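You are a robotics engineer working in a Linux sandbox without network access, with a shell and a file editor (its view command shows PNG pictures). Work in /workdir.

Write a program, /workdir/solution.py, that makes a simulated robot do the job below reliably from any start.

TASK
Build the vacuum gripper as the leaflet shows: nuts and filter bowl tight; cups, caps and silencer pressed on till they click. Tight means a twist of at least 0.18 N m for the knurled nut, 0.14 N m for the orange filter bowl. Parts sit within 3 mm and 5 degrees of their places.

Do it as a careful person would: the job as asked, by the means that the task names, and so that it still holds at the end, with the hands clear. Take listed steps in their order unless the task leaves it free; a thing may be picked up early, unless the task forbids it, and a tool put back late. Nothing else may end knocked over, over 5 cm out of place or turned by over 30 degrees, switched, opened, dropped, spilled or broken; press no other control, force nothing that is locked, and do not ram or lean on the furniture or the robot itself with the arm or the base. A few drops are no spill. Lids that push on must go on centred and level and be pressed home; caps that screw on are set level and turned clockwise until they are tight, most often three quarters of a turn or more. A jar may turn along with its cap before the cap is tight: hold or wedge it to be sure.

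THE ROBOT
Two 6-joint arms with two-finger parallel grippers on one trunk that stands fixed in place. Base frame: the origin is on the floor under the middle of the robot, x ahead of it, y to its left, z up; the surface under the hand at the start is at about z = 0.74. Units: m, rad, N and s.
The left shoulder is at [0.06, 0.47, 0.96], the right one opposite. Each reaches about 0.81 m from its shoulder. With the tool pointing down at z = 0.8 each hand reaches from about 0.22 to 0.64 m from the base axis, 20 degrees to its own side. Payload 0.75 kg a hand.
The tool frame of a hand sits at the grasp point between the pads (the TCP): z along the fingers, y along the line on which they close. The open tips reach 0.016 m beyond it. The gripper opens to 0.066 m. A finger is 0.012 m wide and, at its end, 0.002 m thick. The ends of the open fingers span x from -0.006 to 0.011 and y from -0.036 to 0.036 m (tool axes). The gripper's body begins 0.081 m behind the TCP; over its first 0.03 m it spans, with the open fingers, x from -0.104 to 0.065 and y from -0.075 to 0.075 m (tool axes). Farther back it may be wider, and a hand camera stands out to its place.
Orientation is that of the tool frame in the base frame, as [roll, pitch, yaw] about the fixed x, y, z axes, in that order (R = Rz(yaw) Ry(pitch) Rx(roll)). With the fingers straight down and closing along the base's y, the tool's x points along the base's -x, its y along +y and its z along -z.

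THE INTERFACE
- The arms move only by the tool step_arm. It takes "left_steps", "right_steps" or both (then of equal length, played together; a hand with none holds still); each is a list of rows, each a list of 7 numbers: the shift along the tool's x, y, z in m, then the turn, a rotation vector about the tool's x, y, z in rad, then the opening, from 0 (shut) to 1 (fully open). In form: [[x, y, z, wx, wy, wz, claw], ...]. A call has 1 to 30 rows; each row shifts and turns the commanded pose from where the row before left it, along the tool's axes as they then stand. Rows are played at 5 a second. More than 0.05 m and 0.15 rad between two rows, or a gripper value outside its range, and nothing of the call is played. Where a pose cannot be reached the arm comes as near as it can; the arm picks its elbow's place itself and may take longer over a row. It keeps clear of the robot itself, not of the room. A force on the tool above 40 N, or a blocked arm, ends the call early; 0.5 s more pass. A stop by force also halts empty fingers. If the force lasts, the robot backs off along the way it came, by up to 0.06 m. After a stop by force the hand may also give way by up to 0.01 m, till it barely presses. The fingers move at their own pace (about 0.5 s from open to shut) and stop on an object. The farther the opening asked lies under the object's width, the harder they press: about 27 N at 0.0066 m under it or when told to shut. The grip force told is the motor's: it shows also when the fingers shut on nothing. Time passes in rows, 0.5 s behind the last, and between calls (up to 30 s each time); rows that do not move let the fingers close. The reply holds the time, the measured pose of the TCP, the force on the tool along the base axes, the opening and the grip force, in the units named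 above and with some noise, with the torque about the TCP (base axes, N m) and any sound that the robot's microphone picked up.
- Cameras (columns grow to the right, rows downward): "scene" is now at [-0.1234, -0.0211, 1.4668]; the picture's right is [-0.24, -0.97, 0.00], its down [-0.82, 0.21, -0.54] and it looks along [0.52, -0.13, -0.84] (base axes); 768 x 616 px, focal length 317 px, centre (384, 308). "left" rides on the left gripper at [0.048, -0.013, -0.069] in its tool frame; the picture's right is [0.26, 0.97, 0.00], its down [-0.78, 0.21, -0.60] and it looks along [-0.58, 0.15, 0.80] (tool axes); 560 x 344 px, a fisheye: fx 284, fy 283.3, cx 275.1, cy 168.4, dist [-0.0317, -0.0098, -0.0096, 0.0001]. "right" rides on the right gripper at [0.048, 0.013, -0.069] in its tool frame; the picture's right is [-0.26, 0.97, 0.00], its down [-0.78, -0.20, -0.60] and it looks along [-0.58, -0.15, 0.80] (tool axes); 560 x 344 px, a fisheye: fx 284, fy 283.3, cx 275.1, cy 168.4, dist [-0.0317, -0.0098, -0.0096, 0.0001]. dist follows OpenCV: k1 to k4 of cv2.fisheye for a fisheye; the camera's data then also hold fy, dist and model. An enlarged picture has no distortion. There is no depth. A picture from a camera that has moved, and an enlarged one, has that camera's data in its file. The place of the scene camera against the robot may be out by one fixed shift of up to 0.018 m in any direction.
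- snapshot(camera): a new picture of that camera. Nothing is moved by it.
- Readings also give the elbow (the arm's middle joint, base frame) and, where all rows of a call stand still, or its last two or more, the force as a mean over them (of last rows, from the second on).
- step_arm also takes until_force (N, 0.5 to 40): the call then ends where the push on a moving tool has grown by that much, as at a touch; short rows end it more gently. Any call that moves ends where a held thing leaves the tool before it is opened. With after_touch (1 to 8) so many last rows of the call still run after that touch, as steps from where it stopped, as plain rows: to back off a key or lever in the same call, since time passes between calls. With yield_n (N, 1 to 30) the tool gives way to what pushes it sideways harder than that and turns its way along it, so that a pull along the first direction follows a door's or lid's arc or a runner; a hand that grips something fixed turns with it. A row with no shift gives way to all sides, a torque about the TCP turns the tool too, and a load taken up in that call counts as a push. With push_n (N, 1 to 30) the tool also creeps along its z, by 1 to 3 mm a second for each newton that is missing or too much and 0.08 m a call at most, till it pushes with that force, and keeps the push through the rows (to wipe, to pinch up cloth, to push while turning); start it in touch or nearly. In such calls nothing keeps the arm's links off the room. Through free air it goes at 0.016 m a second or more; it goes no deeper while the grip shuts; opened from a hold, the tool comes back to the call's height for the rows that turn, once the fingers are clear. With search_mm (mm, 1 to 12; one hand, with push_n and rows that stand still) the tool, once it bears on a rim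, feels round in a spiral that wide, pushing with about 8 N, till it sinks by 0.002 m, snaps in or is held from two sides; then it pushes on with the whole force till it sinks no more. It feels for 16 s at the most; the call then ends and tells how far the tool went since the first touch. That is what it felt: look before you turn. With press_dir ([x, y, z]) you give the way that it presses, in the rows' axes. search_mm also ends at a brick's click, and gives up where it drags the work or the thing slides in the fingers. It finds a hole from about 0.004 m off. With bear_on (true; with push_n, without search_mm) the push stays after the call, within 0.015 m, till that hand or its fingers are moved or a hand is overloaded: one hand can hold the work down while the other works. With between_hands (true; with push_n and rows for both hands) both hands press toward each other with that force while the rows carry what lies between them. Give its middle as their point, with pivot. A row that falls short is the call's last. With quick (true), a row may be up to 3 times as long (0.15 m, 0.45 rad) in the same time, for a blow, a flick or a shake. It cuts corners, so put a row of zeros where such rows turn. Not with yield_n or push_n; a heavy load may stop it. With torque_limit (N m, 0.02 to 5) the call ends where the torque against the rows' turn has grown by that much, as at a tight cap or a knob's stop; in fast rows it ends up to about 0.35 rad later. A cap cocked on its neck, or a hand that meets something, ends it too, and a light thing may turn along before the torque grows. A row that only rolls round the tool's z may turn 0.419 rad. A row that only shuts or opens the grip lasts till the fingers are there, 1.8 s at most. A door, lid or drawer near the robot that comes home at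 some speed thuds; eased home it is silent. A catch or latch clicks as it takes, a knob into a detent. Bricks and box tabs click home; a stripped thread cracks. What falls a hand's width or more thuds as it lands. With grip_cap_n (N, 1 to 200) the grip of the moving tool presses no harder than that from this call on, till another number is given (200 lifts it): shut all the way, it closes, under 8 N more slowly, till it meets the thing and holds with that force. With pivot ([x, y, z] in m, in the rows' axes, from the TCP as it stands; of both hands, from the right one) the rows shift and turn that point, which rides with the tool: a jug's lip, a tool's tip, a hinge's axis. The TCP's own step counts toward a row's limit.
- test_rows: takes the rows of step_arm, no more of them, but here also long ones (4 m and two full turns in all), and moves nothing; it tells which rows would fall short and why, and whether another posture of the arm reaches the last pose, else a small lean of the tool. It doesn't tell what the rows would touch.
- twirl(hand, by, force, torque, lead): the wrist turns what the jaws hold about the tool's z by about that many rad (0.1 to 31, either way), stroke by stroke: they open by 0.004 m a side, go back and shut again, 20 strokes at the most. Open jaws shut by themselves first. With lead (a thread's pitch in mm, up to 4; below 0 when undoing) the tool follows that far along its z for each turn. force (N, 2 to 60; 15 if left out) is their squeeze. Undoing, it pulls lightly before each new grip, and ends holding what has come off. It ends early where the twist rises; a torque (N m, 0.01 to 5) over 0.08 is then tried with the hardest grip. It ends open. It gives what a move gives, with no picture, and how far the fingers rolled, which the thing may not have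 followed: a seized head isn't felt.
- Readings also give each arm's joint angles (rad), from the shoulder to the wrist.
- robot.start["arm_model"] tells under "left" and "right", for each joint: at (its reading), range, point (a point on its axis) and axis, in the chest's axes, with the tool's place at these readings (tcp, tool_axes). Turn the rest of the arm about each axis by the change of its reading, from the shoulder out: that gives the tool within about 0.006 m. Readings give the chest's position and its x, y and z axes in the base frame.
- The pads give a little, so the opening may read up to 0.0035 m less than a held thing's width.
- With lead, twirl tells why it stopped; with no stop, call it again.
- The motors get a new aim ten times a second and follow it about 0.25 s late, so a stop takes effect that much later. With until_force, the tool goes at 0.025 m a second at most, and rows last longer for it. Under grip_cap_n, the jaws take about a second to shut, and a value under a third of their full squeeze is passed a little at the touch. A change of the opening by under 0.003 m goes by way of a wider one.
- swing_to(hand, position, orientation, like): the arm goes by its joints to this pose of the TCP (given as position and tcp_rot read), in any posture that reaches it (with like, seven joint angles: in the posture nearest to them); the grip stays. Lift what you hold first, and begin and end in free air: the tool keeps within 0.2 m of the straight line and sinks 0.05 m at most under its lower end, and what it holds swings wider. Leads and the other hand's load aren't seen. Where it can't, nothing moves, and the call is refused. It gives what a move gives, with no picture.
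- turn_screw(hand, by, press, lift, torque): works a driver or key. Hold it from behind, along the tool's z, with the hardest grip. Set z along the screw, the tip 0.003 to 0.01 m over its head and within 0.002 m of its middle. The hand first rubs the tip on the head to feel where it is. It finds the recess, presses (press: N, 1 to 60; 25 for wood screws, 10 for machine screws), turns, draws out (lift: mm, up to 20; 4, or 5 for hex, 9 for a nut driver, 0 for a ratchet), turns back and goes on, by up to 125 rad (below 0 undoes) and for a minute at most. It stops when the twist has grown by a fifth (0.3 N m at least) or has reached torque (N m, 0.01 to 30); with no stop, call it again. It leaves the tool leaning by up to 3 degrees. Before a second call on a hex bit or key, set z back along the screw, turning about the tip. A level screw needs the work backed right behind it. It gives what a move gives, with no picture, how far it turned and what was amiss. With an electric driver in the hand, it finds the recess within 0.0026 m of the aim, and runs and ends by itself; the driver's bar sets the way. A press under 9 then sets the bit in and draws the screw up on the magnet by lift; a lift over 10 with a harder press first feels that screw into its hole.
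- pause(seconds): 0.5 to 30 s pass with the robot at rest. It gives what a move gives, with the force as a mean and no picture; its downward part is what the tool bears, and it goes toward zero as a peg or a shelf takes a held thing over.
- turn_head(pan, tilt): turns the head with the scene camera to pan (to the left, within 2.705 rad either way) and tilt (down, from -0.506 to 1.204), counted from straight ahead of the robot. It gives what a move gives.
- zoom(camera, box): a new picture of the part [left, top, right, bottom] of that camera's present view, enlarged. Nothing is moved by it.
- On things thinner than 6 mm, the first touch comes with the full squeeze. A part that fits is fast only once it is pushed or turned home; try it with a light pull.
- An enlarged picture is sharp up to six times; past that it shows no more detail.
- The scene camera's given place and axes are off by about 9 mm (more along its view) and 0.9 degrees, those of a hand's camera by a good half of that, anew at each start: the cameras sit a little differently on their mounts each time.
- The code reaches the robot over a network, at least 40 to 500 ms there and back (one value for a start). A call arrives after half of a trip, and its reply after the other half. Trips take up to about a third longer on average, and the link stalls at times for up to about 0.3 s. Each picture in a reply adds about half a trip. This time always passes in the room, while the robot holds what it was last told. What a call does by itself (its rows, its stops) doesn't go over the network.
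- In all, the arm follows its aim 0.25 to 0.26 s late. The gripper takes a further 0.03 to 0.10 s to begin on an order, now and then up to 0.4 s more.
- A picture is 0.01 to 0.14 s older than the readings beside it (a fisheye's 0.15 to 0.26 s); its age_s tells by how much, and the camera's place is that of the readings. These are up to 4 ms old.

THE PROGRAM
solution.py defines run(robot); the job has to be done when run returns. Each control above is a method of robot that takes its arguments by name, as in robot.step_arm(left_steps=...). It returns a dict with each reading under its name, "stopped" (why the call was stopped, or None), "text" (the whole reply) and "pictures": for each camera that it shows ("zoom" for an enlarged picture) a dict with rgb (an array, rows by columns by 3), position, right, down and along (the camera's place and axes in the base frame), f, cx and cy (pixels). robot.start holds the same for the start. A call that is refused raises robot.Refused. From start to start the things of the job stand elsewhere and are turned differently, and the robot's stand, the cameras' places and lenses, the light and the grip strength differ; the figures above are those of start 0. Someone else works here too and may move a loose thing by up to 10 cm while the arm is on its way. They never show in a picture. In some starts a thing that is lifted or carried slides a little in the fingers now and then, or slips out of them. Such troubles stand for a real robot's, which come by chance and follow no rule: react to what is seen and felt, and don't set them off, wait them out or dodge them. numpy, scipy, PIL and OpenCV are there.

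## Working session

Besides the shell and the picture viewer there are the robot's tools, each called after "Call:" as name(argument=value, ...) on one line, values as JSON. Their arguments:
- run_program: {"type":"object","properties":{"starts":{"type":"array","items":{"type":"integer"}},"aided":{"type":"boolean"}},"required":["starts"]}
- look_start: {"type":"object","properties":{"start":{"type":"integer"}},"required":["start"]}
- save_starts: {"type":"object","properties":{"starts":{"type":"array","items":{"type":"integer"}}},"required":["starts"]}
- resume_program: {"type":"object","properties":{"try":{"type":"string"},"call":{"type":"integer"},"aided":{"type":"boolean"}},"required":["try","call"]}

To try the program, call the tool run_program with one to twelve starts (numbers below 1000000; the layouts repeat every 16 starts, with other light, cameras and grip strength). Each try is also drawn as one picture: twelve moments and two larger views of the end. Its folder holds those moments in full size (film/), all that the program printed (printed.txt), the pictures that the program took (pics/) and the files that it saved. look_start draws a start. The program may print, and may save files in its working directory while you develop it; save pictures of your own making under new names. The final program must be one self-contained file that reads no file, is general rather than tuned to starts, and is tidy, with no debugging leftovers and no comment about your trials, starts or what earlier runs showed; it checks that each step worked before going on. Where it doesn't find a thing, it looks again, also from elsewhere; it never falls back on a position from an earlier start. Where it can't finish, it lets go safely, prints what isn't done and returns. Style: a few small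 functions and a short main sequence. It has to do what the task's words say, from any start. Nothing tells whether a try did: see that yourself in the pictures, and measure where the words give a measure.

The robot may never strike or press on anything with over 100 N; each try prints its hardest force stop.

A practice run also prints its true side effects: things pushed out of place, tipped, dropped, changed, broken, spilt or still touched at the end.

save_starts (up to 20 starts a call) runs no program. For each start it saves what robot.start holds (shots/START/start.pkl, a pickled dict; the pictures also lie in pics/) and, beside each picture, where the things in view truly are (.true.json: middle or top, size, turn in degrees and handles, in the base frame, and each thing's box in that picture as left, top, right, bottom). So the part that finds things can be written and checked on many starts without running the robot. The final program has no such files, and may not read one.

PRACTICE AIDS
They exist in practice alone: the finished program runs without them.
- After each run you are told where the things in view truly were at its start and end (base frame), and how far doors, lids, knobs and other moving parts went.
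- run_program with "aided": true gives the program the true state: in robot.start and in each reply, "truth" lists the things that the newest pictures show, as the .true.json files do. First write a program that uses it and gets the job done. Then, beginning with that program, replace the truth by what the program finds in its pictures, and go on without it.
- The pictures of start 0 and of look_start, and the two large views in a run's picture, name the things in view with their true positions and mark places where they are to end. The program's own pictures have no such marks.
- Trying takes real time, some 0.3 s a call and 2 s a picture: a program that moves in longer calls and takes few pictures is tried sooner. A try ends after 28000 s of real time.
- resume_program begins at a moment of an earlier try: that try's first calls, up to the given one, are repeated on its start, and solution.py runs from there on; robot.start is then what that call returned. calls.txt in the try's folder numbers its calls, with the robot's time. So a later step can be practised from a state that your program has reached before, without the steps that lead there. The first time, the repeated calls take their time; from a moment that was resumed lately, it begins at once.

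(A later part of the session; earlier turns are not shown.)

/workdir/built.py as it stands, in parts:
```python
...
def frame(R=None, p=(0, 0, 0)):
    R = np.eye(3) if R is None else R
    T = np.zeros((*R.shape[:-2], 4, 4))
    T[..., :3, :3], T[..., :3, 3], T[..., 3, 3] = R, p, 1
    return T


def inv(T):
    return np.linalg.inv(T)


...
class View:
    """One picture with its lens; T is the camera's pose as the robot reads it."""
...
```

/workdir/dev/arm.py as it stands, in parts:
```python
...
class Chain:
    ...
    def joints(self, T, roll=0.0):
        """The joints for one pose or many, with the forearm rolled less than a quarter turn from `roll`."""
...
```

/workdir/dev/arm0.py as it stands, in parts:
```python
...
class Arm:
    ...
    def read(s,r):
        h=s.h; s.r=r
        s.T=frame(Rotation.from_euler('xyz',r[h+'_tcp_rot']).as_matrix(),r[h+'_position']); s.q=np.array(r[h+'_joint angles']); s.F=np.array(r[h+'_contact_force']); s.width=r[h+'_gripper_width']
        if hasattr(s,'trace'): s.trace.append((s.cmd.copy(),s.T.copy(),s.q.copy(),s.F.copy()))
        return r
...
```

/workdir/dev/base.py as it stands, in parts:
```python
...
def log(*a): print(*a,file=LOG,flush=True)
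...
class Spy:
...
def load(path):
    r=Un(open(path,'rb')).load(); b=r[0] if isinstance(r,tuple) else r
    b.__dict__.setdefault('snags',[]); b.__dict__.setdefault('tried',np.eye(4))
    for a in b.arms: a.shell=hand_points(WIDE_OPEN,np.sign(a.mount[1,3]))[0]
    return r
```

View /tmp/a.png

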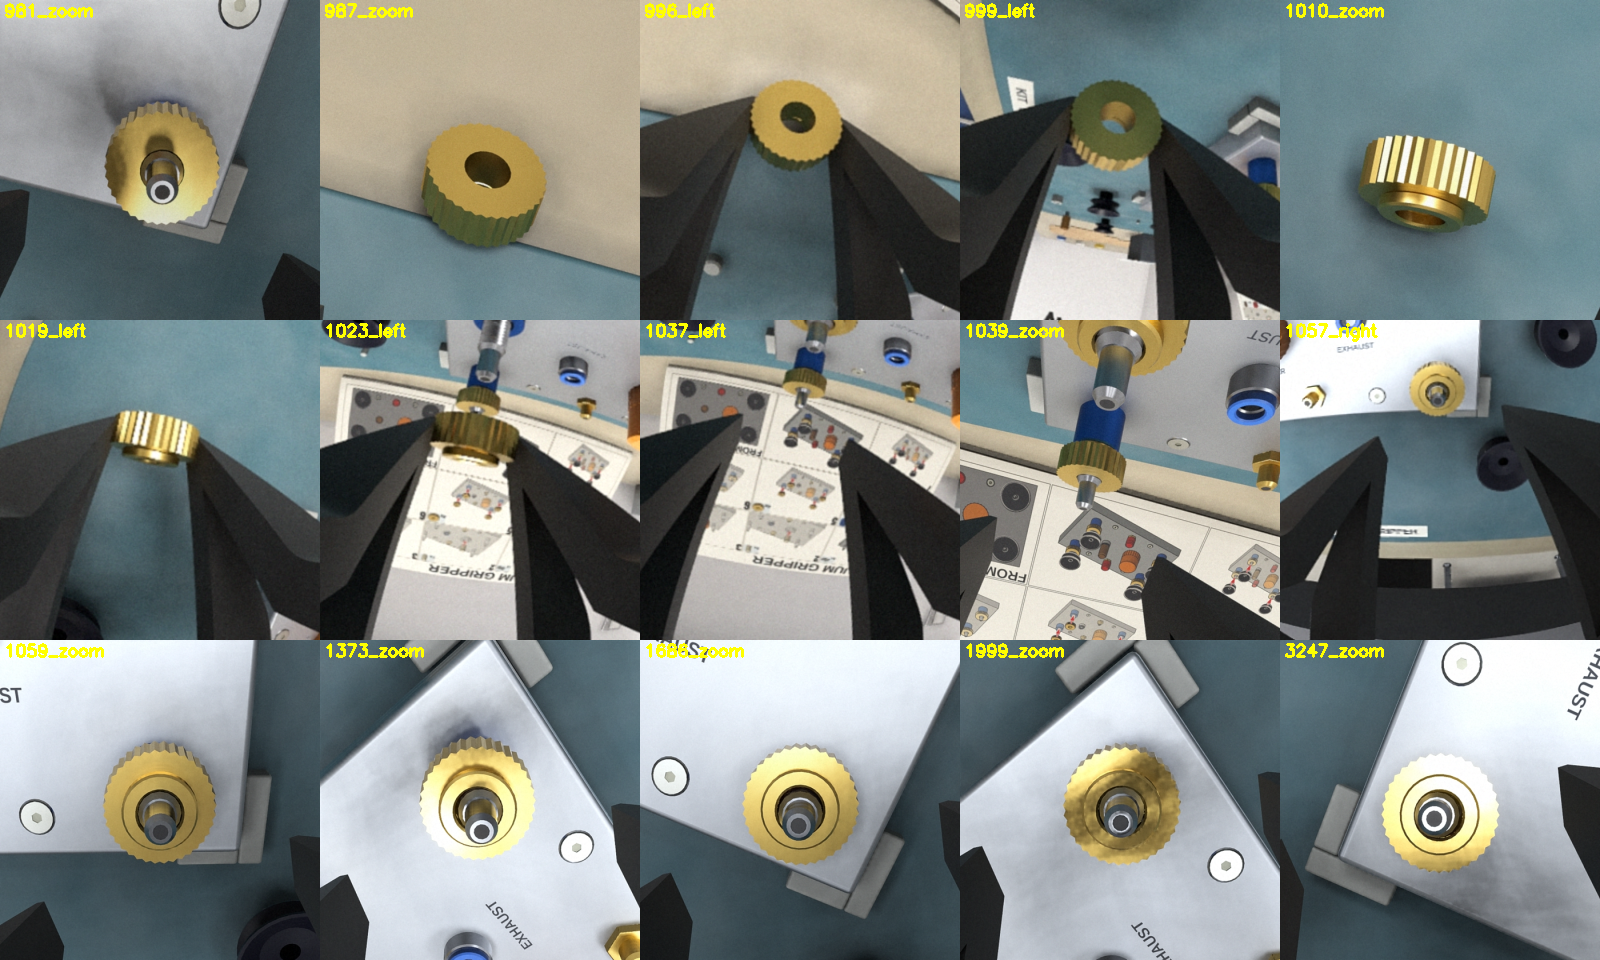

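```bash
cd /workdir
cat > dev/parts_db.py <<'E'
"""Collect the close looks at parts of earlier runs: (name, kind index, bench checkpoint, picture, eye)."""
import sys,os,re,glob,json,pickle
sys.path.insert(0,'/workdir/dev'); os.makedirs('/tmp/t_start0',exist_ok=True); os.chdir('/tmp/t_start0')
import base,du,look
from job import *
class R: start=None; Refused=Exception
base.SPY.append(base.Spy(R))
S=pickle.load(open(glob.glob('/workdir/shots/*/start.pkl')[0],'rb'))
NOM={s:inv(frame(Rotation.from_euler('xyz',S[s+'_tcp_rot']).as_matrix(),S[s+'_position']))@View(S['pictures'][s]).T for s in ('left','right')}
def view_of(f):
    pic=json.load(open(f[:-4]+'.json')); pic['rgb']=cv2.imread(f)[...,::-1]; return View(pic)
def pose_arm(arm,view):
    arm.q=arm.chain.joints(view.T@inv(NOM[arm.side])); return arm.eye
if __name__=='__main__':
    db=[]
    for run in sorted(glob.glob('/workdir/runs/0[23][1-9]_start*')):
        if not re.search(sys.argv[1],run): continue
        L=open(run+'/log.txt').read().split('\n'); ovs=sorted(glob.glob(run+'/ov/*_part.jpg')); cps=sorted(f for f in glob.glob(run+'/cp/*.pkl') if 'stock' not in f)
        zs={f:cv2.resize(cv2.imread(f),(56,56),interpolation=cv2.INTER_AREA)*1.0 for f in glob.glob(run+'/pics/*_zoom.png')}
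        plans=[(m,L[i+1:i+4]) for i,l in enumerate(L) if (m:=re.match(r'(\d+) \d+ (.*) (left|right) (\S+) (final|relay) \[(.*?)\]',l))]
        for ov in ovs:
            n=int(os.path.basename(ov)[:4]); m,nxt=[p for p in plans if int(p[0][1])<n][-1]
            ref=cv2.resize(cv2.imread(ov),(56,56),interpolation=cv2.INTER_AREA)*1.0
            f=min(zs,key=lambda f:abs(zs[f]-ref).mean()); pv=[x for x in nxt if 'part view' in x]
            if abs(zs[f]-ref).mean()>8 or not pv or not cps: continue
            cp=([c for c in cps if int(os.path.basename(c)[:4])<=n] or cps[:1])[-1]
            db.append((os.path.basename(run)+':%d'%n,m[2],m[3],cp,f,np.array(m[6].split(),float),pv[0]))
    pickle.dump(db,open(sys.argv[2],'wb')); print(len(db))
E
python3 dev/parts_db.py '0(23|24|31|32)_' /workdir/dev/parts_db.pkl; python3 - <<'E'
import pickle,collections
db=pickle.load(open('/workdir/dev/parts_db.pkl','rb')); print(collections.Counter(d[1] for d in db))
import re
for d in db:
    v=re.findall(r'\[(.*?)\]',d[6]); 
    if float(v[1].split()[2])<.99 or float(v[2].split()[2])<.99 or float(d[6].split()[2])<.65: print(d[0],d[1],d[6][:150])
E
```

```text
302
Counter({'spacer': 75, 'nut': 70, 'cup': 68, 'cap': 32, 'filter cartridge': 25, 'filter bowl': 17, 'silencer': 15})
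023_start0:447 spacer   part view 0.19 [10.06 11.24  1.75] [-0.  0.  1.] [0.91 0.4  0.06] | true foot [-342.85  -69.94  -18.  ] err [59.24 78.96  1.77] tilt 0 yaw 101.0
023_start1:141 filter cartridge   part view 0.54 [ 5.57 -2.09  0.34] [-0.02  1.    0.06] [1.  0.  0.1] | true foot [-29.95  -0.92   2.  ] err [123.31  46.68  -6.73] tilt 15 yaw -105.
023_start1:144 filter cartridge   part view 0.42 [ 2.27 -1.86 -0.26] [1.  0.  0.1] [-0.04  0.99  0.1 ] | true foot [-29.95  -0.92   2.  ] err [125.19  48.93  -6.99] tilt 15 yaw -105.
023_start1:163 filter cartridge   part view 0.59 [10.47 10.99  0.12] [1.   0.01 0.1 ] [0.   1.   0.08] | true foot [-29.95  -0.92   2.  ] err [-56.35 -49.09  -6.85] tilt 15 yaw -105.
023_start1:166 filter cartridge   part view 0.44 [-2.31 13.49  6.22] [0.   1.   0.08] [0. 0. 1.] | true foot [-29.95  -0.92   2.  ] err [-69.86 -51.27  -0.63] tilt 15 yaw -105.0
023_start1:180 filter cartridge   part view 0.53 [ 8.68 -2.97  1.81] [ 0.   -1.    0.04] [-0.01 -0.99  0.16] | true foot [-29.95  -0.92   2.  ] err [-58.52  50.29  -5.54] tilt 15 yaw
023_start1:195 filter cartridge   part view 0.52 [ 8.47 -3.14  1.97] [-0.   -1.    0.05] [-0.02 -0.99  0.17] | true foot [-29.95  -0.92   2.  ] err [-58.33  50.06  -5.34] tilt 15 yaw
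023_start1:213 filter cartridge   part view 0.89 [-1.23 -2.86  0.65] [-0.2   0.17  0.96] [-0.13  0.28  0.95] | true foot [-29.95  -0.92   2.  ] err [ 1.31  0.08 -0.09] tilt 15 yaw -1
023_start1:575 spacer   part view 0.92 [ 1.22  1.15 -0.03] [1.   0.   0.07] [ 1.   -0.    0.06] | true foot [-188.04  134.98  -25.  ] err [-0.91  0.18  0.81] tilt 90 yaw 90
023_start1:604 spacer   part view 0.79 [ 0.7   1.1  -0.66] [-0.87 -0.5   0.  ] [ 0.86  0.51 -0.  ] | true foot [-128.88 -125.98  -17.  ] err [-1.38 -0.18 -0.26] tilt 90 yaw
023_start1:611 spacer   part view 0.81 [ 0.33 -1.29  0.71] [ 0.86  0.51 -0.  ] [0.86 0.51 0.01] | true foot [-128.88 -125.98  -17.  ] err [-0.08  0.14  0.45] tilt 90 yaw -6
023_start1:1430 cup   part view 0.6 [-0.92 -1.26  0.2 ] [ 0. -0.  1.] [0. 0. 1.] | true foot [335.99  82.31 -18.  ] err [ 1.49 -2.58 -0.24] tilt 0 yaw -71.0
023_start10:111 filter bowl   part view 0.83 [ 2.5  -0.17  0.2 ] [0.04 1.   0.  ] [ 0.04  1.   -0.  ] | true foot [-427.98  -11.17  -25.5 ] err [0.01 1.96 0.42] tilt 90 yaw -3.0
023_start10:1002 cap   part view 0.73 [ 0.12 -1.12  0.76] [1.   0.   0.05] [ 1.   -0.    0.08] | true foot [101.9  129.27 -26.  ] err [ 0.89 -0.58  0.96] tilt 90 yaw 90.0
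023_start10:1027 cap   part view 0.78 [0.97 1.93 0.73] [-0.5   0.87  0.  ] [-0.5   0.87 -0.01] | true foot [  28.14 -153.79  -18.  ] err [-0.44 -2.6   0.68] tilt 90 yaw -1
023_start10:1133 cup   part view 0.63 [-1.13  0.48  0.69] [ 0. -0.  1.] [0. 0. 1.] | true foot [ 248.13 -143.61  -18.  ] err [ 0.02 -1.94  0.11] tilt 0 yaw -21.0
024_start2:66 cup   part view 0.61 [-7.14  1.86  7.26] [-0.  0.  1.] [-0. -0.  1.] | true foot [-21.04 113.19 -18.  ] err [-1.11  0.26 -0.58] tilt 0 yaw -95.0
024_start2:958 nut   part view 0.9 [2.21 0.32 0.64] [ 0.71 -0.01  0.71] [ 0.59 -0.01  0.81] | true foot [-194.04  123.07  -22.  ] err [ 0.44 -2.32  2.87] tilt 36 yaw 162
024_start2:1290 cup   part view 0.64 [0.06 0.24 0.54] [ 0. -0.  1.] [-0.  0.  1.] | true foot [ 129.14 -160.71  -18.  ] err [ 0.78 -0.8  -0.05] tilt 0 yaw -27.0
024_start6:1152 cup   part view 0.62 [-0.2  -0.01  0.12] [ 0. -0.  1.] [-0.  0.  1.] | true foot [ 143.13 -108.79  -18.  ] err [ 0.08 -1.04 -0.43] tilt 0 yaw 101.0
024_start6:1221 cup   part view 0.58 [-1.65 -0.13  0.12] [0.78 0.05 0.62] [0.81 0.05 0.58] | true foot [267.96 131.3  -25.  ] err [ 0.38 -0.98  0.14] tilt 54 yaw 115.0
031_start36:874 nut   part view 0.0 [ 2. -7. -0.] [-0.  0.  1.] [-0.  0.  1.] 
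031_start36:1183 cup   part view 0.63 [ 0.13 -0.57  0.39] [ 0. -0.  1.] [ 0. -0.  1.] 
031_start37:459 spacer   part view 0.65 [ 3.99  1.9  -4.93] [0.71 0.02 0.7 ] [-0. -0.  1.] 
031_start37:462 spacer   part view 0.61 [ 0.15 -0.23 -0.34] [-0. -0.  1.] [-0. -0.  1.] 
031_start37:1302 cup   part view 0.59 [-0.26 -0.47  0.34] [ 0. -0.  1.] [0. 0. 1.] 
031_start41:315 spacer   part view 0.79 [ 0.32 -0.5  -0.34] [ 1.   -0.03  0.06] [ 1.   -0.03  0.06] 
031_start41:343 spacer   part view 0.83 [0.1  0.14 0.58] [-0.87 -0.5   0.  ] [ 0.87  0.49 -0.01] 
031_start41:349 spacer   part view 0.83 [ 0.5  -0.59 -0.7 ] [ 0.87  0.49 -0.01] [0.87 0.49 0.  ] 
032_start44:403 nut   part view 0.76 [0.57 0.71 0.03] [ 0.29 -0.02  0.96] [ 0.26 -0.01  0.96] 
032_start45:96 filter bowl   part view 0.61 [-1.16  0.08 -0.22] [-0. -0.  1.] [-0.  0.  1.] 
032_start46:1232 cup   part view 0.62 [-0.51  1.03  0.55] [ 0. -0.  1.] [0. 0. 1.] 
032_start46:1289 cup   part view 0.58 [0.73 0.19 0.79] [0. 0. 1.] [0. 0. 1.] 
032_start47:393 nut   part view 0.86 [0.53 1.23 1.31] [0.01 0.69 0.72] [0.02 0.68 0.73] 
032_start47:1161 cup   part view 0.63 [ 0.57  0.61 -0.11] [ 0. -0.  1.] [ 0.02 -0.11  0.99] 
```

```bash
cd /workdir; ls; ls dev; wc -l dev/*.py | tail -40; ls runs | tail -20
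```

```text
bak
built.py
chk.sh
dev
pics
runs
shots
solution.py
start0
__pycache__
align.py
arm.py
arm0.py
ba.py
ba_finger.py
ba_finger2.py
ba_parts.py
ba_plate.py
base.py
bench.py
build.py
du.py
ed.py
exp_bowl.py
exp_job1.py
exp_job2.py
exp_tight.py
feas.py
fit.py
geo.py
job.py
kin.py
lint.py
look.py
model.py
ov.py
parts_db.pkl
parts_db.py
plan.py
plates009.pkl
sight.py
sum.sh
survey.py
tback.py
tload.py
tmove.py
trueplates.pkl
trueplates.py
trueplates_old.pkl
ts.sh
tstock.py
tsurvey.py
wrapper.py.txt
    16 dev/align.py
   257 dev/arm.py
    46 dev/arm0.py
    38 dev/ba.py
    36 dev/ba_finger.py
    38 dev/ba_finger2.py
    48 dev/ba_parts.py
    63 dev/ba_plate.py
    52 dev/base.py
   120 dev/bench.py
    15 dev/build.py
    18 dev/du.py
     4 dev/ed.py
    11 dev/exp_bowl.py
    40 dev/exp_job1.py
    94 dev/exp_job2.py
    19 dev/exp_tight.py
    23 dev/feas.py
    73 dev/fit.py
   237 dev/geo.py
   300 dev/job.py
    19 dev/kin.py
    18 dev/lint.py
   180 dev/look.py
   115 dev/model.py
     8 dev/ov.py
    28 dev/parts_db.py
    99 dev/plan.py
   120 dev/sight.py
   177 dev/survey.py
     9 dev/tback.py
    31 dev/tload.py
    14 dev/tmove.py
    14 dev/trueplates.py
    13 dev/tstock.py
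    35 dev/tsurvey.py
  2428 total
024_start7
024_start8
025_start7
026_start7
027_start7
028_start7
029_start7
030_start8
031_start36
031_start37
031_start41
031_start43
032_start44
032_start45
032_start46
032_start47
033_start33
033_start39
033_start40
033_start42
```

```bash
cd /workdir; cat dev/geo.py dev/model.py dev/sight.py
```

```text
import contextlib
import copy
import itertools

import cv2
import numpy as np
from scipy.spatial import ConvexHull
from scipy.spatial.transform import Rotation

MM = 0.001
UP = np.array([0.0, 0.0, 1.0])


# ---------------------------------------------------------------- geometry

def unit(v):
    v = np.asarray(v, float)
    return v / (np.linalg.norm(v, axis=-1, keepdims=True) + 1e-12)


def distance(a, b):
    return np.linalg.norm(a - b, axis=-1)


def rot(v):
    v = np.array(v, float)
    return Rotation.from_rotvec(v.reshape(-1, 3)).as_matrix().reshape(*v.shape, 3)


def about(axis, angle):
    """Rotations about the x, y or z axis (0, 1, 2)."""
    return rot(np.multiply.outer(angle, np.eye(3)[axis]))


def rotvec(R):
    return Rotation.from_matrix(R).as_rotvec()


def frame(R=None, p=(0, 0, 0)):
    R = np.eye(3) if R is None else R
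    T = np.zeros((*R.shape[:-2], 4, 4))
    T[..., :3, :3], T[..., :3, 3], T[..., 3, 3] = R, p, 1
    return T


def inv(T):
    return np.linalg.inv(T)


def apply(T, P):
    return np.asarray(P) @ T[:3, :3].T + T[:3, 3]


def shifted(T, shift):
    return frame(None, shift) @ T


def grid(*axes):
    return np.stack(np.meshgrid(*axes, indexing="ij"), -1).reshape(-1, len(axes))


def steps(span, step):
    return step * np.arange(-round(span / step), round(span / step) + 1)


def nudge(T, x):
    """T shifted by x[:3] and turned about its own origin by x[3:], both in the outer axes."""
    return frame(rot(x[3:]) @ T[:3, :3], T[:3, 3] + x[:3])


def gap(A, B):
    """The x for which nudge(A, x) is B."""
    return np.r_[B[:3, 3] - A[:3, 3], rotvec(B[:3, :3] @ A[:3, :3].T)]


def likeness(A, B):
    """3 where the poses A are turned just as B is, down to -1 where they are half a turn apart."""
    return np.einsum("...ij,ij", A[..., :3, :3], B[:3, :3])


def turn_between(a, b):
    """The rotation vector of the shortest turn from direction a to direction b."""
    c = np.cross(a, b)
    if np.linalg.norm(c) < 1e-9:
        return np.zeros(3) if np.dot(a, b) > 0 else np.pi * unit(np.cross(a, [0.6, 0.8, 0.01]))
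    return unit(c) * np.arctan2(np.linalg.norm(c), np.dot(a, b))


def along(axis, p):
    """A frame at p whose z is the given axis."""
    return frame(rot(turn_between(UP, axis)), p)


def doubt_in(R, shift, turn, pivot=(0, 0, 0)):
    """A covariance in a camera's axes, from how far a thing may shift along and turn about the axes R through its pivot."""
    axes = np.kron(np.eye(2), R)
    axes[:3, 3:] = np.cross(pivot, R.T).T
    return axes @ np.diag(np.r_[shift, turn] ** 2) @ axes.T


class View:
    """One picture with its lens; T is the camera's pose as the robot reads it."""

    def __init__(self, pic):
        self.rgb = np.asarray(pic["rgb"], np.float32)
        axes = np.column_stack([pic["right"], pic["down"], pic["along"]])
        self.T = frame(Rotation.from_matrix(axes).as_matrix(), pic["position"])
        self.f = np.array([pic["f"], pic.get("fy", pic["f"])])
        self.c = np.array([pic["cx"], pic["cy"]]) - 0.5
        self.k = pic["dist"] if pic.get("model") == "fisheye" else None
        self.smooth = {}

    def bend(self, angle):
        return angle * np.polyval([*self.k[::-1], 1.0], angle ** 2)

    def project(self, P):
        P = np.asarray(P, float)
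        if self.k is None:
            return P[..., :2] / np.maximum(P[..., 2:], 1e-4) * self.f + self.c
        r = np.linalg.norm(P[..., :2], axis=-1, keepdims=True) + 1e-12
        return P[..., :2] / r * self.bend(np.minimum(np.arctan2(r, P[..., 2:]), 1.2)) * self.f + self.c

    def rays(self, uv):
        m = (np.asarray(uv, float) - self.c) / self.f
        r = np.linalg.norm(m, axis=-1, keepdims=True) + 1e-12
        if self.k is None:
            angle = np.arctan(r)
        else:
            table = np.linspace(0, 1.25, 400)
            angle = np.interp(r, self.bend(table), table)
        return np.concatenate([m / r * np.sin(angle), np.cos(angle)], axis=-1)

    def holds(self, uv, margin=3):
        h, w = self.rgb.shape[:2]
        ok = (uv[..., 0] > margin) & (uv[..., 0] < w - 1 - margin) & (uv[..., 1] > margin) & (uv[..., 1] < h - 1 - margin)
        return ok if self.k is None else ok & (np.linalg.norm((uv - self.c) / self.f, axis=-1) < 0.95)

    def colours(self, uv, blur=0.7):
        if blur not in self.smooth:
            self.smooth[blur] = cv2.GaussianBlur(self.rgb, (0, 0), blur)
        flat = np.asarray(uv, np.float32).reshape(-1, 2)
        grid = np.resize(flat, (len(flat) // 1000 + 1, 1000, 2))
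        out = cv2.remap(self.smooth[blur], grid, None, cv2.INTER_LINEAR, borderMode=cv2.BORDER_REPLICATE)
        return out.reshape(-1, 3)[:len(flat)].reshape(*np.shape(uv)[:-1], 3)


class Solid:
    """A turned shape about z. Its profile (radius, height in mm) runs from the foot round the outside to the top and
    down any bore; corners listed in `faint` make no edge worth following."""

    CELL = 0.1 * MM

    def __init__(self, profile, faint=()):
        self.profile = np.array(profile, float) * MM
        self.faint = faint
        self.radius = self.profile[:, 0].max()
        self.low, self.high = self.profile[:, 1].min(), self.profile[:, 1].max()
        self.middle = np.array([0, 0, (self.low + self.high) / 2])
        self.reach = np.hypot(self.radius, (self.high - self.low) / 2)
        cells = np.round((self.profile - [0, self.low]) / self.CELL).astype(np.int32) + [0, 4]
        filled = cv2.fillPoly(np.zeros(cells.max(0)[::-1] + 5, np.uint8), [cells], 1)
        self.filled = cv2.erode(filled, np.ones((3, 3), np.uint8)) > 0

    def contains(self, P):
        r = np.round(np.hypot(P[..., 0], P[..., 1]) / self.CELL).astype(int)
        z = np.round((P[..., 2] - self.low) / self.CELL).astype(int) + 4
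        return self.filled[np.clip(z, 0, self.filled.shape[0] - 1), np.minimum(r, self.filled.shape[1] - 1)]

    def hides(self, P, eye):
        """Which of the points P this shape hides from the eye."""
        d = unit(eye - P)
        nearest = ((self.middle - P) * d).sum(1)
        miss = np.linalg.norm(P + nearest[:, None] * d - self.middle, axis=1)
        near = (miss < self.reach) & (nearest > -self.reach)
        start = np.maximum(nearest[near] - self.reach, 0.3 * MM)
        s = np.linspace(start, nearest[near] + self.reach, 60).T
        hidden = np.zeros(len(P), bool)
        hidden[near] = self.contains(P[near, None] + s[..., None] * d[near, None]).any(1)
        return hidden

    def edges(self, eye, step):
        """Points on the rims and outlines that the eye sees, and the direction of the edge at each."""
        points, tangents = [], []
        for i, (r, z) in enumerate(self.profile):
            if r > 0 and i not in self.faint:
                t = np.linspace(0, 2 * np.pi, max(12, int(2 * np.pi * r / step)), endpoint=False)
                points.append(np.column_stack([r * np.cos(t), r * np.sin(t), z + 0 * t]))
                tangents.append(np.column_stack([-np.sin(t), np.cos(t), 0 * t]))
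        rho, phi = np.hypot(eye[0], eye[1]) + 1e-9, np.arctan2(eye[1], eye[0])
        for (r0, z0), (r1, z1) in zip(self.profile, self.profile[1:]):
            if z1 - z0 < 1.5 * MM:
                continue
            cos = (r0 + (r1 - r0) * (eye[2] - z0) / (z1 - z0)) / rho
            if abs(cos) < 1:
                n = max(2, int(np.hypot(r1 - r0, z1 - z0) / step))
                s = (np.arange(n)[:, None] + 0.5) / n
                for t in phi + np.arccos(cos) * np.array([-1, 1]):
                    a, b = (np.array([r * np.cos(t), r * np.sin(t), z]) for r, z in ((r0, z0), (r1, z1)))
                    points.append(a + s * (b - a))
                    tangents.append(np.tile(unit(b - a), (n, 1)))
        P, D = np.vstack(points), np.vstack(tangents)
        seen = ~self.hides(P, eye)
        return P[seen], D[seen]


def line_edges(corners, step):
    points, tangents = [], []
    for a, b in zip(corners, corners[1:]):
        n = max(2, int(np.linalg.norm(b - a) / step))
        points.append(a + (np.arange(n)[:, None] + 0.5) / n * (b - a))
        tangents.append(np.tile(unit(b - a), (n, 1)))
    return np.vstack(points), np.vstack(tangents)


def edge_normals(view, P, D):
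    uv = view.project(P)
    t = unit(view.project(P + 1e-4 * D) - uv)
    return uv, np.column_stack([-t[:, 1], t[:, 0]])


def edge_strength(view, uv, normals, reach, blur=0.7):
    """How sharply the colour changes across each edge point, at half-pixel steps up to `reach` either side."""
    offsets = np.arange(-reach, reach + 0.01, 0.5)
    wide = np.r_[offsets[0] - 0.5, offsets, offsets[-1] + 0.5]
    c = view.colours(uv[:, None] + wide[None, :, None] * normals[:, None], blur)
    return offsets, np.linalg.norm(c[:, 2:] - c[:, :-2], axis=2)


def nearest_edges(view, uv, normals, spread):
    """For each point: the offset in pixels of the likeliest edge along its normal, and a weight from 0 to 1."""
    offsets, g = edge_strength(view, uv, normals, np.ceil(2.5 * spread) + 1, 0.7 if spread < 3 else 1.2)
    peak = (g[:, 1:-1] >= g[:, :-2]) & (g[:, 1:-1] > g[:, 2:])
    merit = np.tanh(g[:, 1:-1] / 25) * peak * np.exp(-0.5 * (offsets[1:-1] / (1.5 * spread)) ** 2)
    k = merit.argmax(1) + 1
    a, b, c = (g[np.arange(len(g)), k + i] for i in (-1, 0, 1))
    fine = np.clip(0.25 * (a - c) / np.minimum(a - 2 * b + c, -1e-6), -0.3, 0.3)
    return offsets[k] + fine, np.clip((b - 4) / 12, 0, 1) * (merit.max(1) > 0)
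from geo import *

# ---------------------------------------------------------------- the things, in mm

PLATE_TOP, MAT_TOP, TABLE_TOP = 0.766, 0.748, 0.740
STUDS = [(x, y) for y in (38, -38) for x in (-75, 75)]
NIPPLES = [(0, 44), (0, -44)]
FILTER, EXHAUST = (-28, 0), (30, 0)

STUD = Solid([(0, 0.2), (4.83, 0.2), (4.83, 14.57), (4.95, 14.57), (4.95, 28.07), (3.5, 29.85), (3.5, 38.36), (2.4, 40),
              (1.6, 40), (0, 40)], faint=(2,))
SCREW = Solid([(0, 0), (5.35, 0), (4.3, 0.55), (0, 0.55)])
NIPPLE = Solid([(0, 0), (6.5, 0), (6.5, 1.4), (6.5, 2.8), (6.5, 4.2), (4.2, 4.2), (4.2, 11.37), (3, 12.92), (1.86, 12.92),
                (0, 12.92)], faint=(1, 2, 3, 4, 5))
BOSS = Solid([(0, 0.2), (13.5, 0.2), (13.5, 7.1), (12.7, 7.92), (8.26, 7.92), (7.45, 7.1), (7.45, 0.3), (0, 0.3)])
PORT = Solid([(0, 0.2), (8, 0.2), (8, 7.27), (7, 7.75), (7, 10.4), (4.26, 10.5), (3.7, 9.5), (3.7, 3), (0, 3)], faint=(6, 7))
FITTINGS = [(solid, np.array([x, y, 0]) * MM) for solid, places in (
    (STUD, STUDS), (SCREW, [(x, y) for x in (-40, 40) for y in (-48, 48)]), (NIPPLE, NIPPLES), (BOSS, [FILTER]),
    (PORT, [EXHAUST])) for x, y in places]
PLATE_HALF = np.array([99.28, 59.08]) * MM
MAT_MIDDLE, MAT_HALF = np.array([0, -47.5]) * MM, np.array([398, 158.5]) * MM
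PEGS = np.array([(x, y, 4.2, 6) for x in (-230, -170) for y in (53, -11)] + [(-300, 23.5, 11.5, 6), (200, -156, 8.5, 10)]
                + [(x, y, 3, 7) for x in (174.5, 252) for y in (63, -13.5)]) * MM
LABEL = grid([-66, 66], [-198, -178], [-18]) * MM
MAT_COLOUR = np.array([95, 125, 146])
PITCH, PAD = 1.5 * MM, 10.5 * MM
FINGER_OUTLINE = np.array([(-15.54, 2.79, -15), (-4.84, -0.28, 15.8), (4.84, -0.13, 16.2), (4.84, 1.4, 16.29),
                           (9.09, 11.08, -5)]) * MM


class Kind:
    """A kind of part. `hold` is the height at which to grip it. `heights` are those of its foot over the plate where it
    clears all at its seat, where it would stop if it missed its fitting, where it rests when put on, and where it is
    home. `colour` gives the ranges of log(red / green), log(blue / green) and log(green / the mat's green)."""

    def __init__(self, name, solid, seats, hold, heights, colour, clicks=False, twist=0.0, either_way=False):
        self.name, self.solid, self.hold, self.width = name, solid, hold * MM, 2 * solid.radius
        self.seats = np.array([(x, y, heights[3]) for x, y in seats]) * MM
        self.clear, self.rim, self.thread = (np.array(heights[:3]) - heights[3]) * MM
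        self.colour, self.clicks, self.twist, self.either_way = np.array(colour), clicks, twist, either_way


CARTRIDGE = Kind("filter cartridge", Solid([(0, 0), (6, 0), (7, 1), (7, 25), (6, 26), (0, 26)], faint=(1, 4)),
                 [FILTER], 20, (8, 8, 0.2, 0.2), [(-0.06, 0.04), (-0.05, 0.1), (-0.1, 2)], either_way=True)
BOWL = Kind("filter bowl",
            Solid([(14, 0), (17.4, 0), (17.4, 12), (17, 12), (17, 31), (14, 33), (0, 33), (0, 30), (14, 30)], faint=(3, 8)),
            [FILTER], 23, (26, 9, 4.7, 0.2), [(0.18, 0.7), (-1.3, -0.4), (-0.7, 2)], twist=0.14)
SPACER = Kind("spacer", Solid([(5.3, 0), (9.4, 0), (9.4, 15.6), (9, 16), (5.75, 16), (5.3, 15.5)], faint=(0, 2, 5)),
              STUDS, 10, (40, 40, 0, 0), [(-3, -0.35), (0.4, 3), (-2.5, 2)], either_way=True)
NUT = Kind("nut", Solid([(5.2, 0), (8, 0), (8, 3), (13.25, 3), (13.25, 12), (5.2, 12)], faint=(0, 1, 2)),
           STUDS, 8.5, (40, 40, 25, 16), [(-0.15, 0.16), (-0.8, -0.1), (-0.7, 2)], twist=0.18)
CAP = Kind("cap", Solid([(4.45, 0), (7.95, 0), (7.95, 14.5), (6.45, 16), (0, 16), (0, 10), (4.45, 10)], faint=(6,)),
           NIPPLES, 10, (13, 13, 4, 4), [(0.7, 3), (-0.25, 0.3), (-2, 2)], clicks=True)
SILENCER = Kind("silencer",
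                Solid([(0, 0), (3.7, 0), (3.7, 8), (7, 8), (8, 9.4), (8, 33.8), (6.55, 36), (0, 36)], faint=(2, 3)),
                [EXHAUST], 26, (10.5, 10.5, 1.5, 1.5), [(0.2, 0.38), (-0.6, -0.33), (-1.3, -0.15)], clicks=True)
CUP = Kind("cup", Solid([(4.2, 0), (8, 0), (8.65, 0.7), (8.65, 9.4), (18, 12.9), (18, 14), (12, 17.7), (20, 24.6), (20, 26),
                         (18.9, 26), (11, 19.5), (3.65, 18)], faint=(1, 9)),
           STUDS, 24, (40, 40, 30, 30), [(-0.2, 0.2), (0.05, 0.5), (-4, -0.7)], clicks=True)
KINDS = [CARTRIDGE, BOWL, SPACER, NUT, CAP, SILENCER, CUP]


def plate_edges(eye, step, solids=FITTINGS):
    corners = np.array([(-1, -1), (1, -1), (1, 1), (-1, 1), (-1, -1)]) * PLATE_HALF
    found = [line_edges(np.column_stack([corners, np.full(5, -0.9 * MM)]), 3 * step)]
    for solid, p in solids:
        P, D = solid.edges(eye - p, step)
        found.append((P + p, D))
    P, D = (np.vstack(x) for x in zip(*found))
    seen = np.ones(len(P), bool)
    for solid, p in solids:
        if solid.high > 3 * MM:
            seen &= ~solid.hides(P - p, eye - p)
    return P[seen], D[seen]


def finger_edges(width):
    """The outline of both fingertips, running so that each edge's normal in a picture points out of the finger."""
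    P, D = line_edges(FINGER_OUTLINE + [0, width / 2, 0], 0.7 * MM)
    return np.vstack([P, P * [1, -1, 1]]), np.vstack([-D, D * [1, -1, 1]])


def finger_blocks(width):
    """Each finger as two convex blocks: their corners in the hand's frame."""
    tip = [(x, y, 16.3) for x in (-4.9, 4.9) for y in (-0.3, 1.4)] + [(x, y, -45) for x in (-26, 17) for y in (5.7, 29)]
    root = [(x, y, z) for x, z in ((-24, -40), (14, -24), (27, -30), (33, -45), (33, -80), (-30, -80)) for y in (5.5, 29)]
    return [(np.array(block) * MM + [0, width / 2, 0]) * [1, side, 1] for block in (tip, root) for side in (1, -1)]


def past_fingers(P, eye, width):
    """Which points (in the hand's frame) the eye sees past the fingers."""
    free = np.ones(len(P), bool)
    for block, margin in zip(finger_blocks(width), np.array([0.3, 0.3, -4, -4]) * MM):
        planes = ConvexHull(block).equations
        start, slope = planes[:, :3] @ eye + planes[:, 3] - margin, (P - eye) @ planes[:, :3].T
        with np.errstate(divide="ignore", invalid="ignore"):
            crossing = -start / slope
        free &= np.where(slope < 0, crossing, 0).max(1) > np.where(slope >= 0, crossing, 1).min(1).clip(max=1)
    return free


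def hand_points(width, camera_side):
    """Points all over the underside of the hand, and how far each is to keep from other things."""
    def lining(corners):
        hull = ConvexHull(corners)
        pairs = {tuple(sorted(face[[i, i - 1]])) for face in hull.simplices for i in range(3)}
        return np.vstack([line_edges(corners[list(pair)], 7 * MM)[0] for pair in pairs] + [corners])

    boxes = [((-33, 33), (-75, 75), (-105, -81)), ((-106, -58), (-24, 24), (-150, -100)), ((-35, 35), (-32, 32), (-210, -130))]
    camera = [(x, 13 * camera_side + y, z) for x, z in ((56, -63), (39, -75), (67, -79), (52, -92)) for y in (-12, 12)]
    blocks = finger_blocks(width) + [grid(*box) * MM for box in boxes] + [np.array(camera) * MM]
    P = np.vstack([lining(block) for block in blocks])
    P = P[np.unique(np.round(P / (6 * MM)), axis=0, return_index=True)[1]]
    P = np.vstack([P, *(block[:4] for block in finger_blocks(width)[:2])])
    return P, np.interp(P[:, 2], [-0.1, -0.05, 0.016], [0.012, 0.006, 0.0005])
from model import *

# ---------------------------------------------------------------- fitting shapes to pictures


def fit_edges(view, edges, T, spreads, sigma, free=None):
    """Move the pose T (thing in the camera's axes) till the thing's edges lie on those of the picture.

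    Gives the pose, the share of edge points that found their edge, and the pose's covariance."""
    prior, weight = T, np.linalg.inv(sigma) if np.ndim(sigma) == 2 else np.diag(1 / np.asarray(sigma, float) ** 2)
    for spread in spreads:
        P, D = edges(inv(T)[:3, 3])
        P, D = apply(T, P), D @ T[:3, :3].T
        uv, n = edge_normals(view, P, D)
        use = view.holds(uv) & (P[:, 2] > 0.01) & (True if free is None else free(P))
        if use.sum() < 15:
            return prior, 0.0, np.linalg.inv(weight)
        P, uv, n = P[use], uv[use], n[use]
        r, sure = nearest_edges(view, uv, n, spread)
        slope = np.column_stack([((view.project(P + e) - uv) * n).sum(1) for e in 1e-5 * np.eye(3)]) / 1e-5
        J = np.hstack([slope, np.cross(P - T[:3, 3], slope)])
        x, x0 = np.zeros(6), gap(T, prior)
        for _ in range(5):
            w = sure / (1 + ((r - J @ x) / (0.7 * spread)) ** 2) ** 2 / spread ** 2 / 4
            H = J.T @ (J * w[:, None]) + weight
            x = np.linalg.solve(H, J.T @ (w * r) + weight @ x0)
        T = nudge(T, x)
    return T, np.mean((np.abs(r - J @ x) < spreads[-1]) * sure), np.linalg.inv(H)


def best_moves(view, P, D, moves, blur, count=1):
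    """Of the given moves (4 x 4 each), those that best lay the edge points P on the picture's edges, each in its own way."""
    uv, n = edge_normals(view, P, D)
    use = view.holds(uv, -30)
    if not use.any():
        return moves[:1]
    uv = view.project(np.einsum("tij,pj->tpi", moves[:, :3, :3], P[use], optimize=True) + moves[:, None, :3, 3])
    across = n[use] * max(1, 0.7 * blur)
    step = np.linalg.norm(view.colours(uv + across, blur) - view.colours(uv - across, blur), axis=2)
    score, best = (np.tanh(step / 25) * view.holds(uv)).sum(1), []
    for _ in range(count):
        best.append(score.argmax())
        score[((uv - uv[best[-1]]) ** 2).sum((1, 2)) <= use.sum() * (4 * blur) ** 2] = -1
    return moves[best]


def fit_fingers(view, width, mount):
    """The camera's true pose in the frame of the fingers, from their dark tips in its picture."""
    P, D = finger_edges(width)
    T = inv(mount)
    shifts = grid(*[steps(0.02, 0.0018)] * 3)
    _, n = edge_normals(view, apply(T, P[::3]), D[::3] @ T[:3, :3].T)
    uv = view.project(apply(T, P[::3]) + shifts[:, None])
    outside, inside = (view.colours(uv + side * 4 * n, 2.0).max(2) + 10 for side in (1, -1))
    score, fits = np.tanh(np.log(outside / inside)).mean(1), []
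    for _ in range(5):
        shift = shifts[score.argmax()]
        score[np.linalg.norm(shifts - shift, axis=1) < 0.003] = -1
        fits.append(fit_edges(view, lambda eye: (P, D), nudge(T, np.r_[shift, 0, 0, 0]), [7, 5, 4, 3, 2, 1.5, 1, 1],
                              [0.005] * 3 + [0.008] * 3))
    T, share, _ = max(fits, key=lambda fit: fit[1])
    return inv(T), share


def top_view(view, eye, z, xs, ys):
    """The level plane at height z as the view shows it, over the grid xs by ys."""
    uv = view.project(apply(inv(eye), grid(xs, ys, [z])))
    return (view.colours(uv) * view.holds(uv)[:, None]).reshape(len(xs), len(ys), 3)


def find_plate(view):
    """Roughly, the plate's pose in the scene camera's axes: a grey oblong on the blue-green mat."""
    eye, cell = view.T, 0.002
    xs, ys = np.arange(0.2, 0.8, cell), np.arange(-0.6, 0.6, cell)
    rgb = top_view(view, eye, PLATE_TOP, xs, ys)
    teal = (rgb[..., 1] + rgb[..., 2] - 2 * rgb[..., 0]) / (rgb.sum(2) + 30)
    teal = np.float32(teal > 0.6 * np.percentile(teal, 85))
    found = []
    for yaw in steps(0.6, 0.05) - np.pi / 2:
        local = np.abs(grid(steps(0.14, cell), steps(0.14, cell)) @ rot([0, 0, yaw])[:2, :2])
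        out = (local - PLATE_HALF).max(1).reshape(141, 141)
        inner, ring = (out < 0) & (out > -0.02), (out > 0) & (out < 0.025)
        score = cv2.filter2D(teal, -1, ring / ring.sum() - inner / inner.sum(), borderType=cv2.BORDER_CONSTANT)
        i, j = np.unravel_index(score.argmax(), score.shape)
        found.append((score.max(), yaw, xs[i], ys[j]))
    _, yaw, x, y = max(found)
    return inv(eye) @ frame(rot([0, 0, yaw]), [x, y, PLATE_TOP])


def seek_plate(view, T, solids, turn, shift, free=None):
    """Fit the plate from a guess T that may be off by the angle `turn`, as the camera sees it, and by `shift`."""
    ray, pixel, fits = unit(T[:3, 3]), np.linalg.norm(T[:3, 3]) / view.f[0], []
    across, axes = steps(turn, 3 / view.f[0]), along(ray, 0)[:3, :3]
    moves = frame(rot(grid(across, across, steps(max(turn, 0.03), 0.035)) @ axes.T))
    for way in (np.zeros(3), *axes.T[::-1], *-axes.T[::-1]):
        guess = shifted(T, shift * way)
        guess = frame(rot(turn_between(guess[:3, 3], ray))) @ guess
        P, D = plate_edges(inv(guess)[:3, 3], 6 * pixel, solids)
        for move in best_moves(view, apply(guess, P), D @ guess[:3, :3].T, moves, 1.5, 3):
            fits.append(fit_edges(view, lambda eye: plate_edges(eye, 3 * pixel, solids), move @ guess,
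                                  [8, 8, 6, 6, 4, 4, 3, 2, 1.5, 1, 1], [0.02] * 3 + [max(0.015, turn / 2)] * 3, free))
            if fits[-1][1] > 0.65:
                return fits[-1]
    return max(fits, key=lambda fit: fit[1])


def shifts_in(R, xs, ys, zs):
    """All these shifts along the axes R, as moves."""
    shifts = grid(xs, ys, zs) @ R.T
    return frame(np.tile(np.eye(3), (len(shifts), 1, 1)), shifts)


def seek_shape(view, edges, T, moves, doubt, free):
    """Fit a shape from a guess T that may be off by any of the moves; `doubt` is how far it may then stray."""
    pixel = np.linalg.norm(T[:3, 3]) / view.f[0]
    P, D = edges(inv(T)[:3, 3], MM)
    P, D = apply(T, P), D @ T[:3, :3].T
    blur = max(1.5, round(0.4 * MM / pixel, 1))
    T = best_moves(view, P[free(P)], D[free(P)], moves, blur)[0] @ T
    return fit_edges(view, lambda eye: edges(eye, 2.5 * pixel), T, blur * np.array([2.5, 2, 1.5, 1, 0.8, 0.7]), doubt, free)
```

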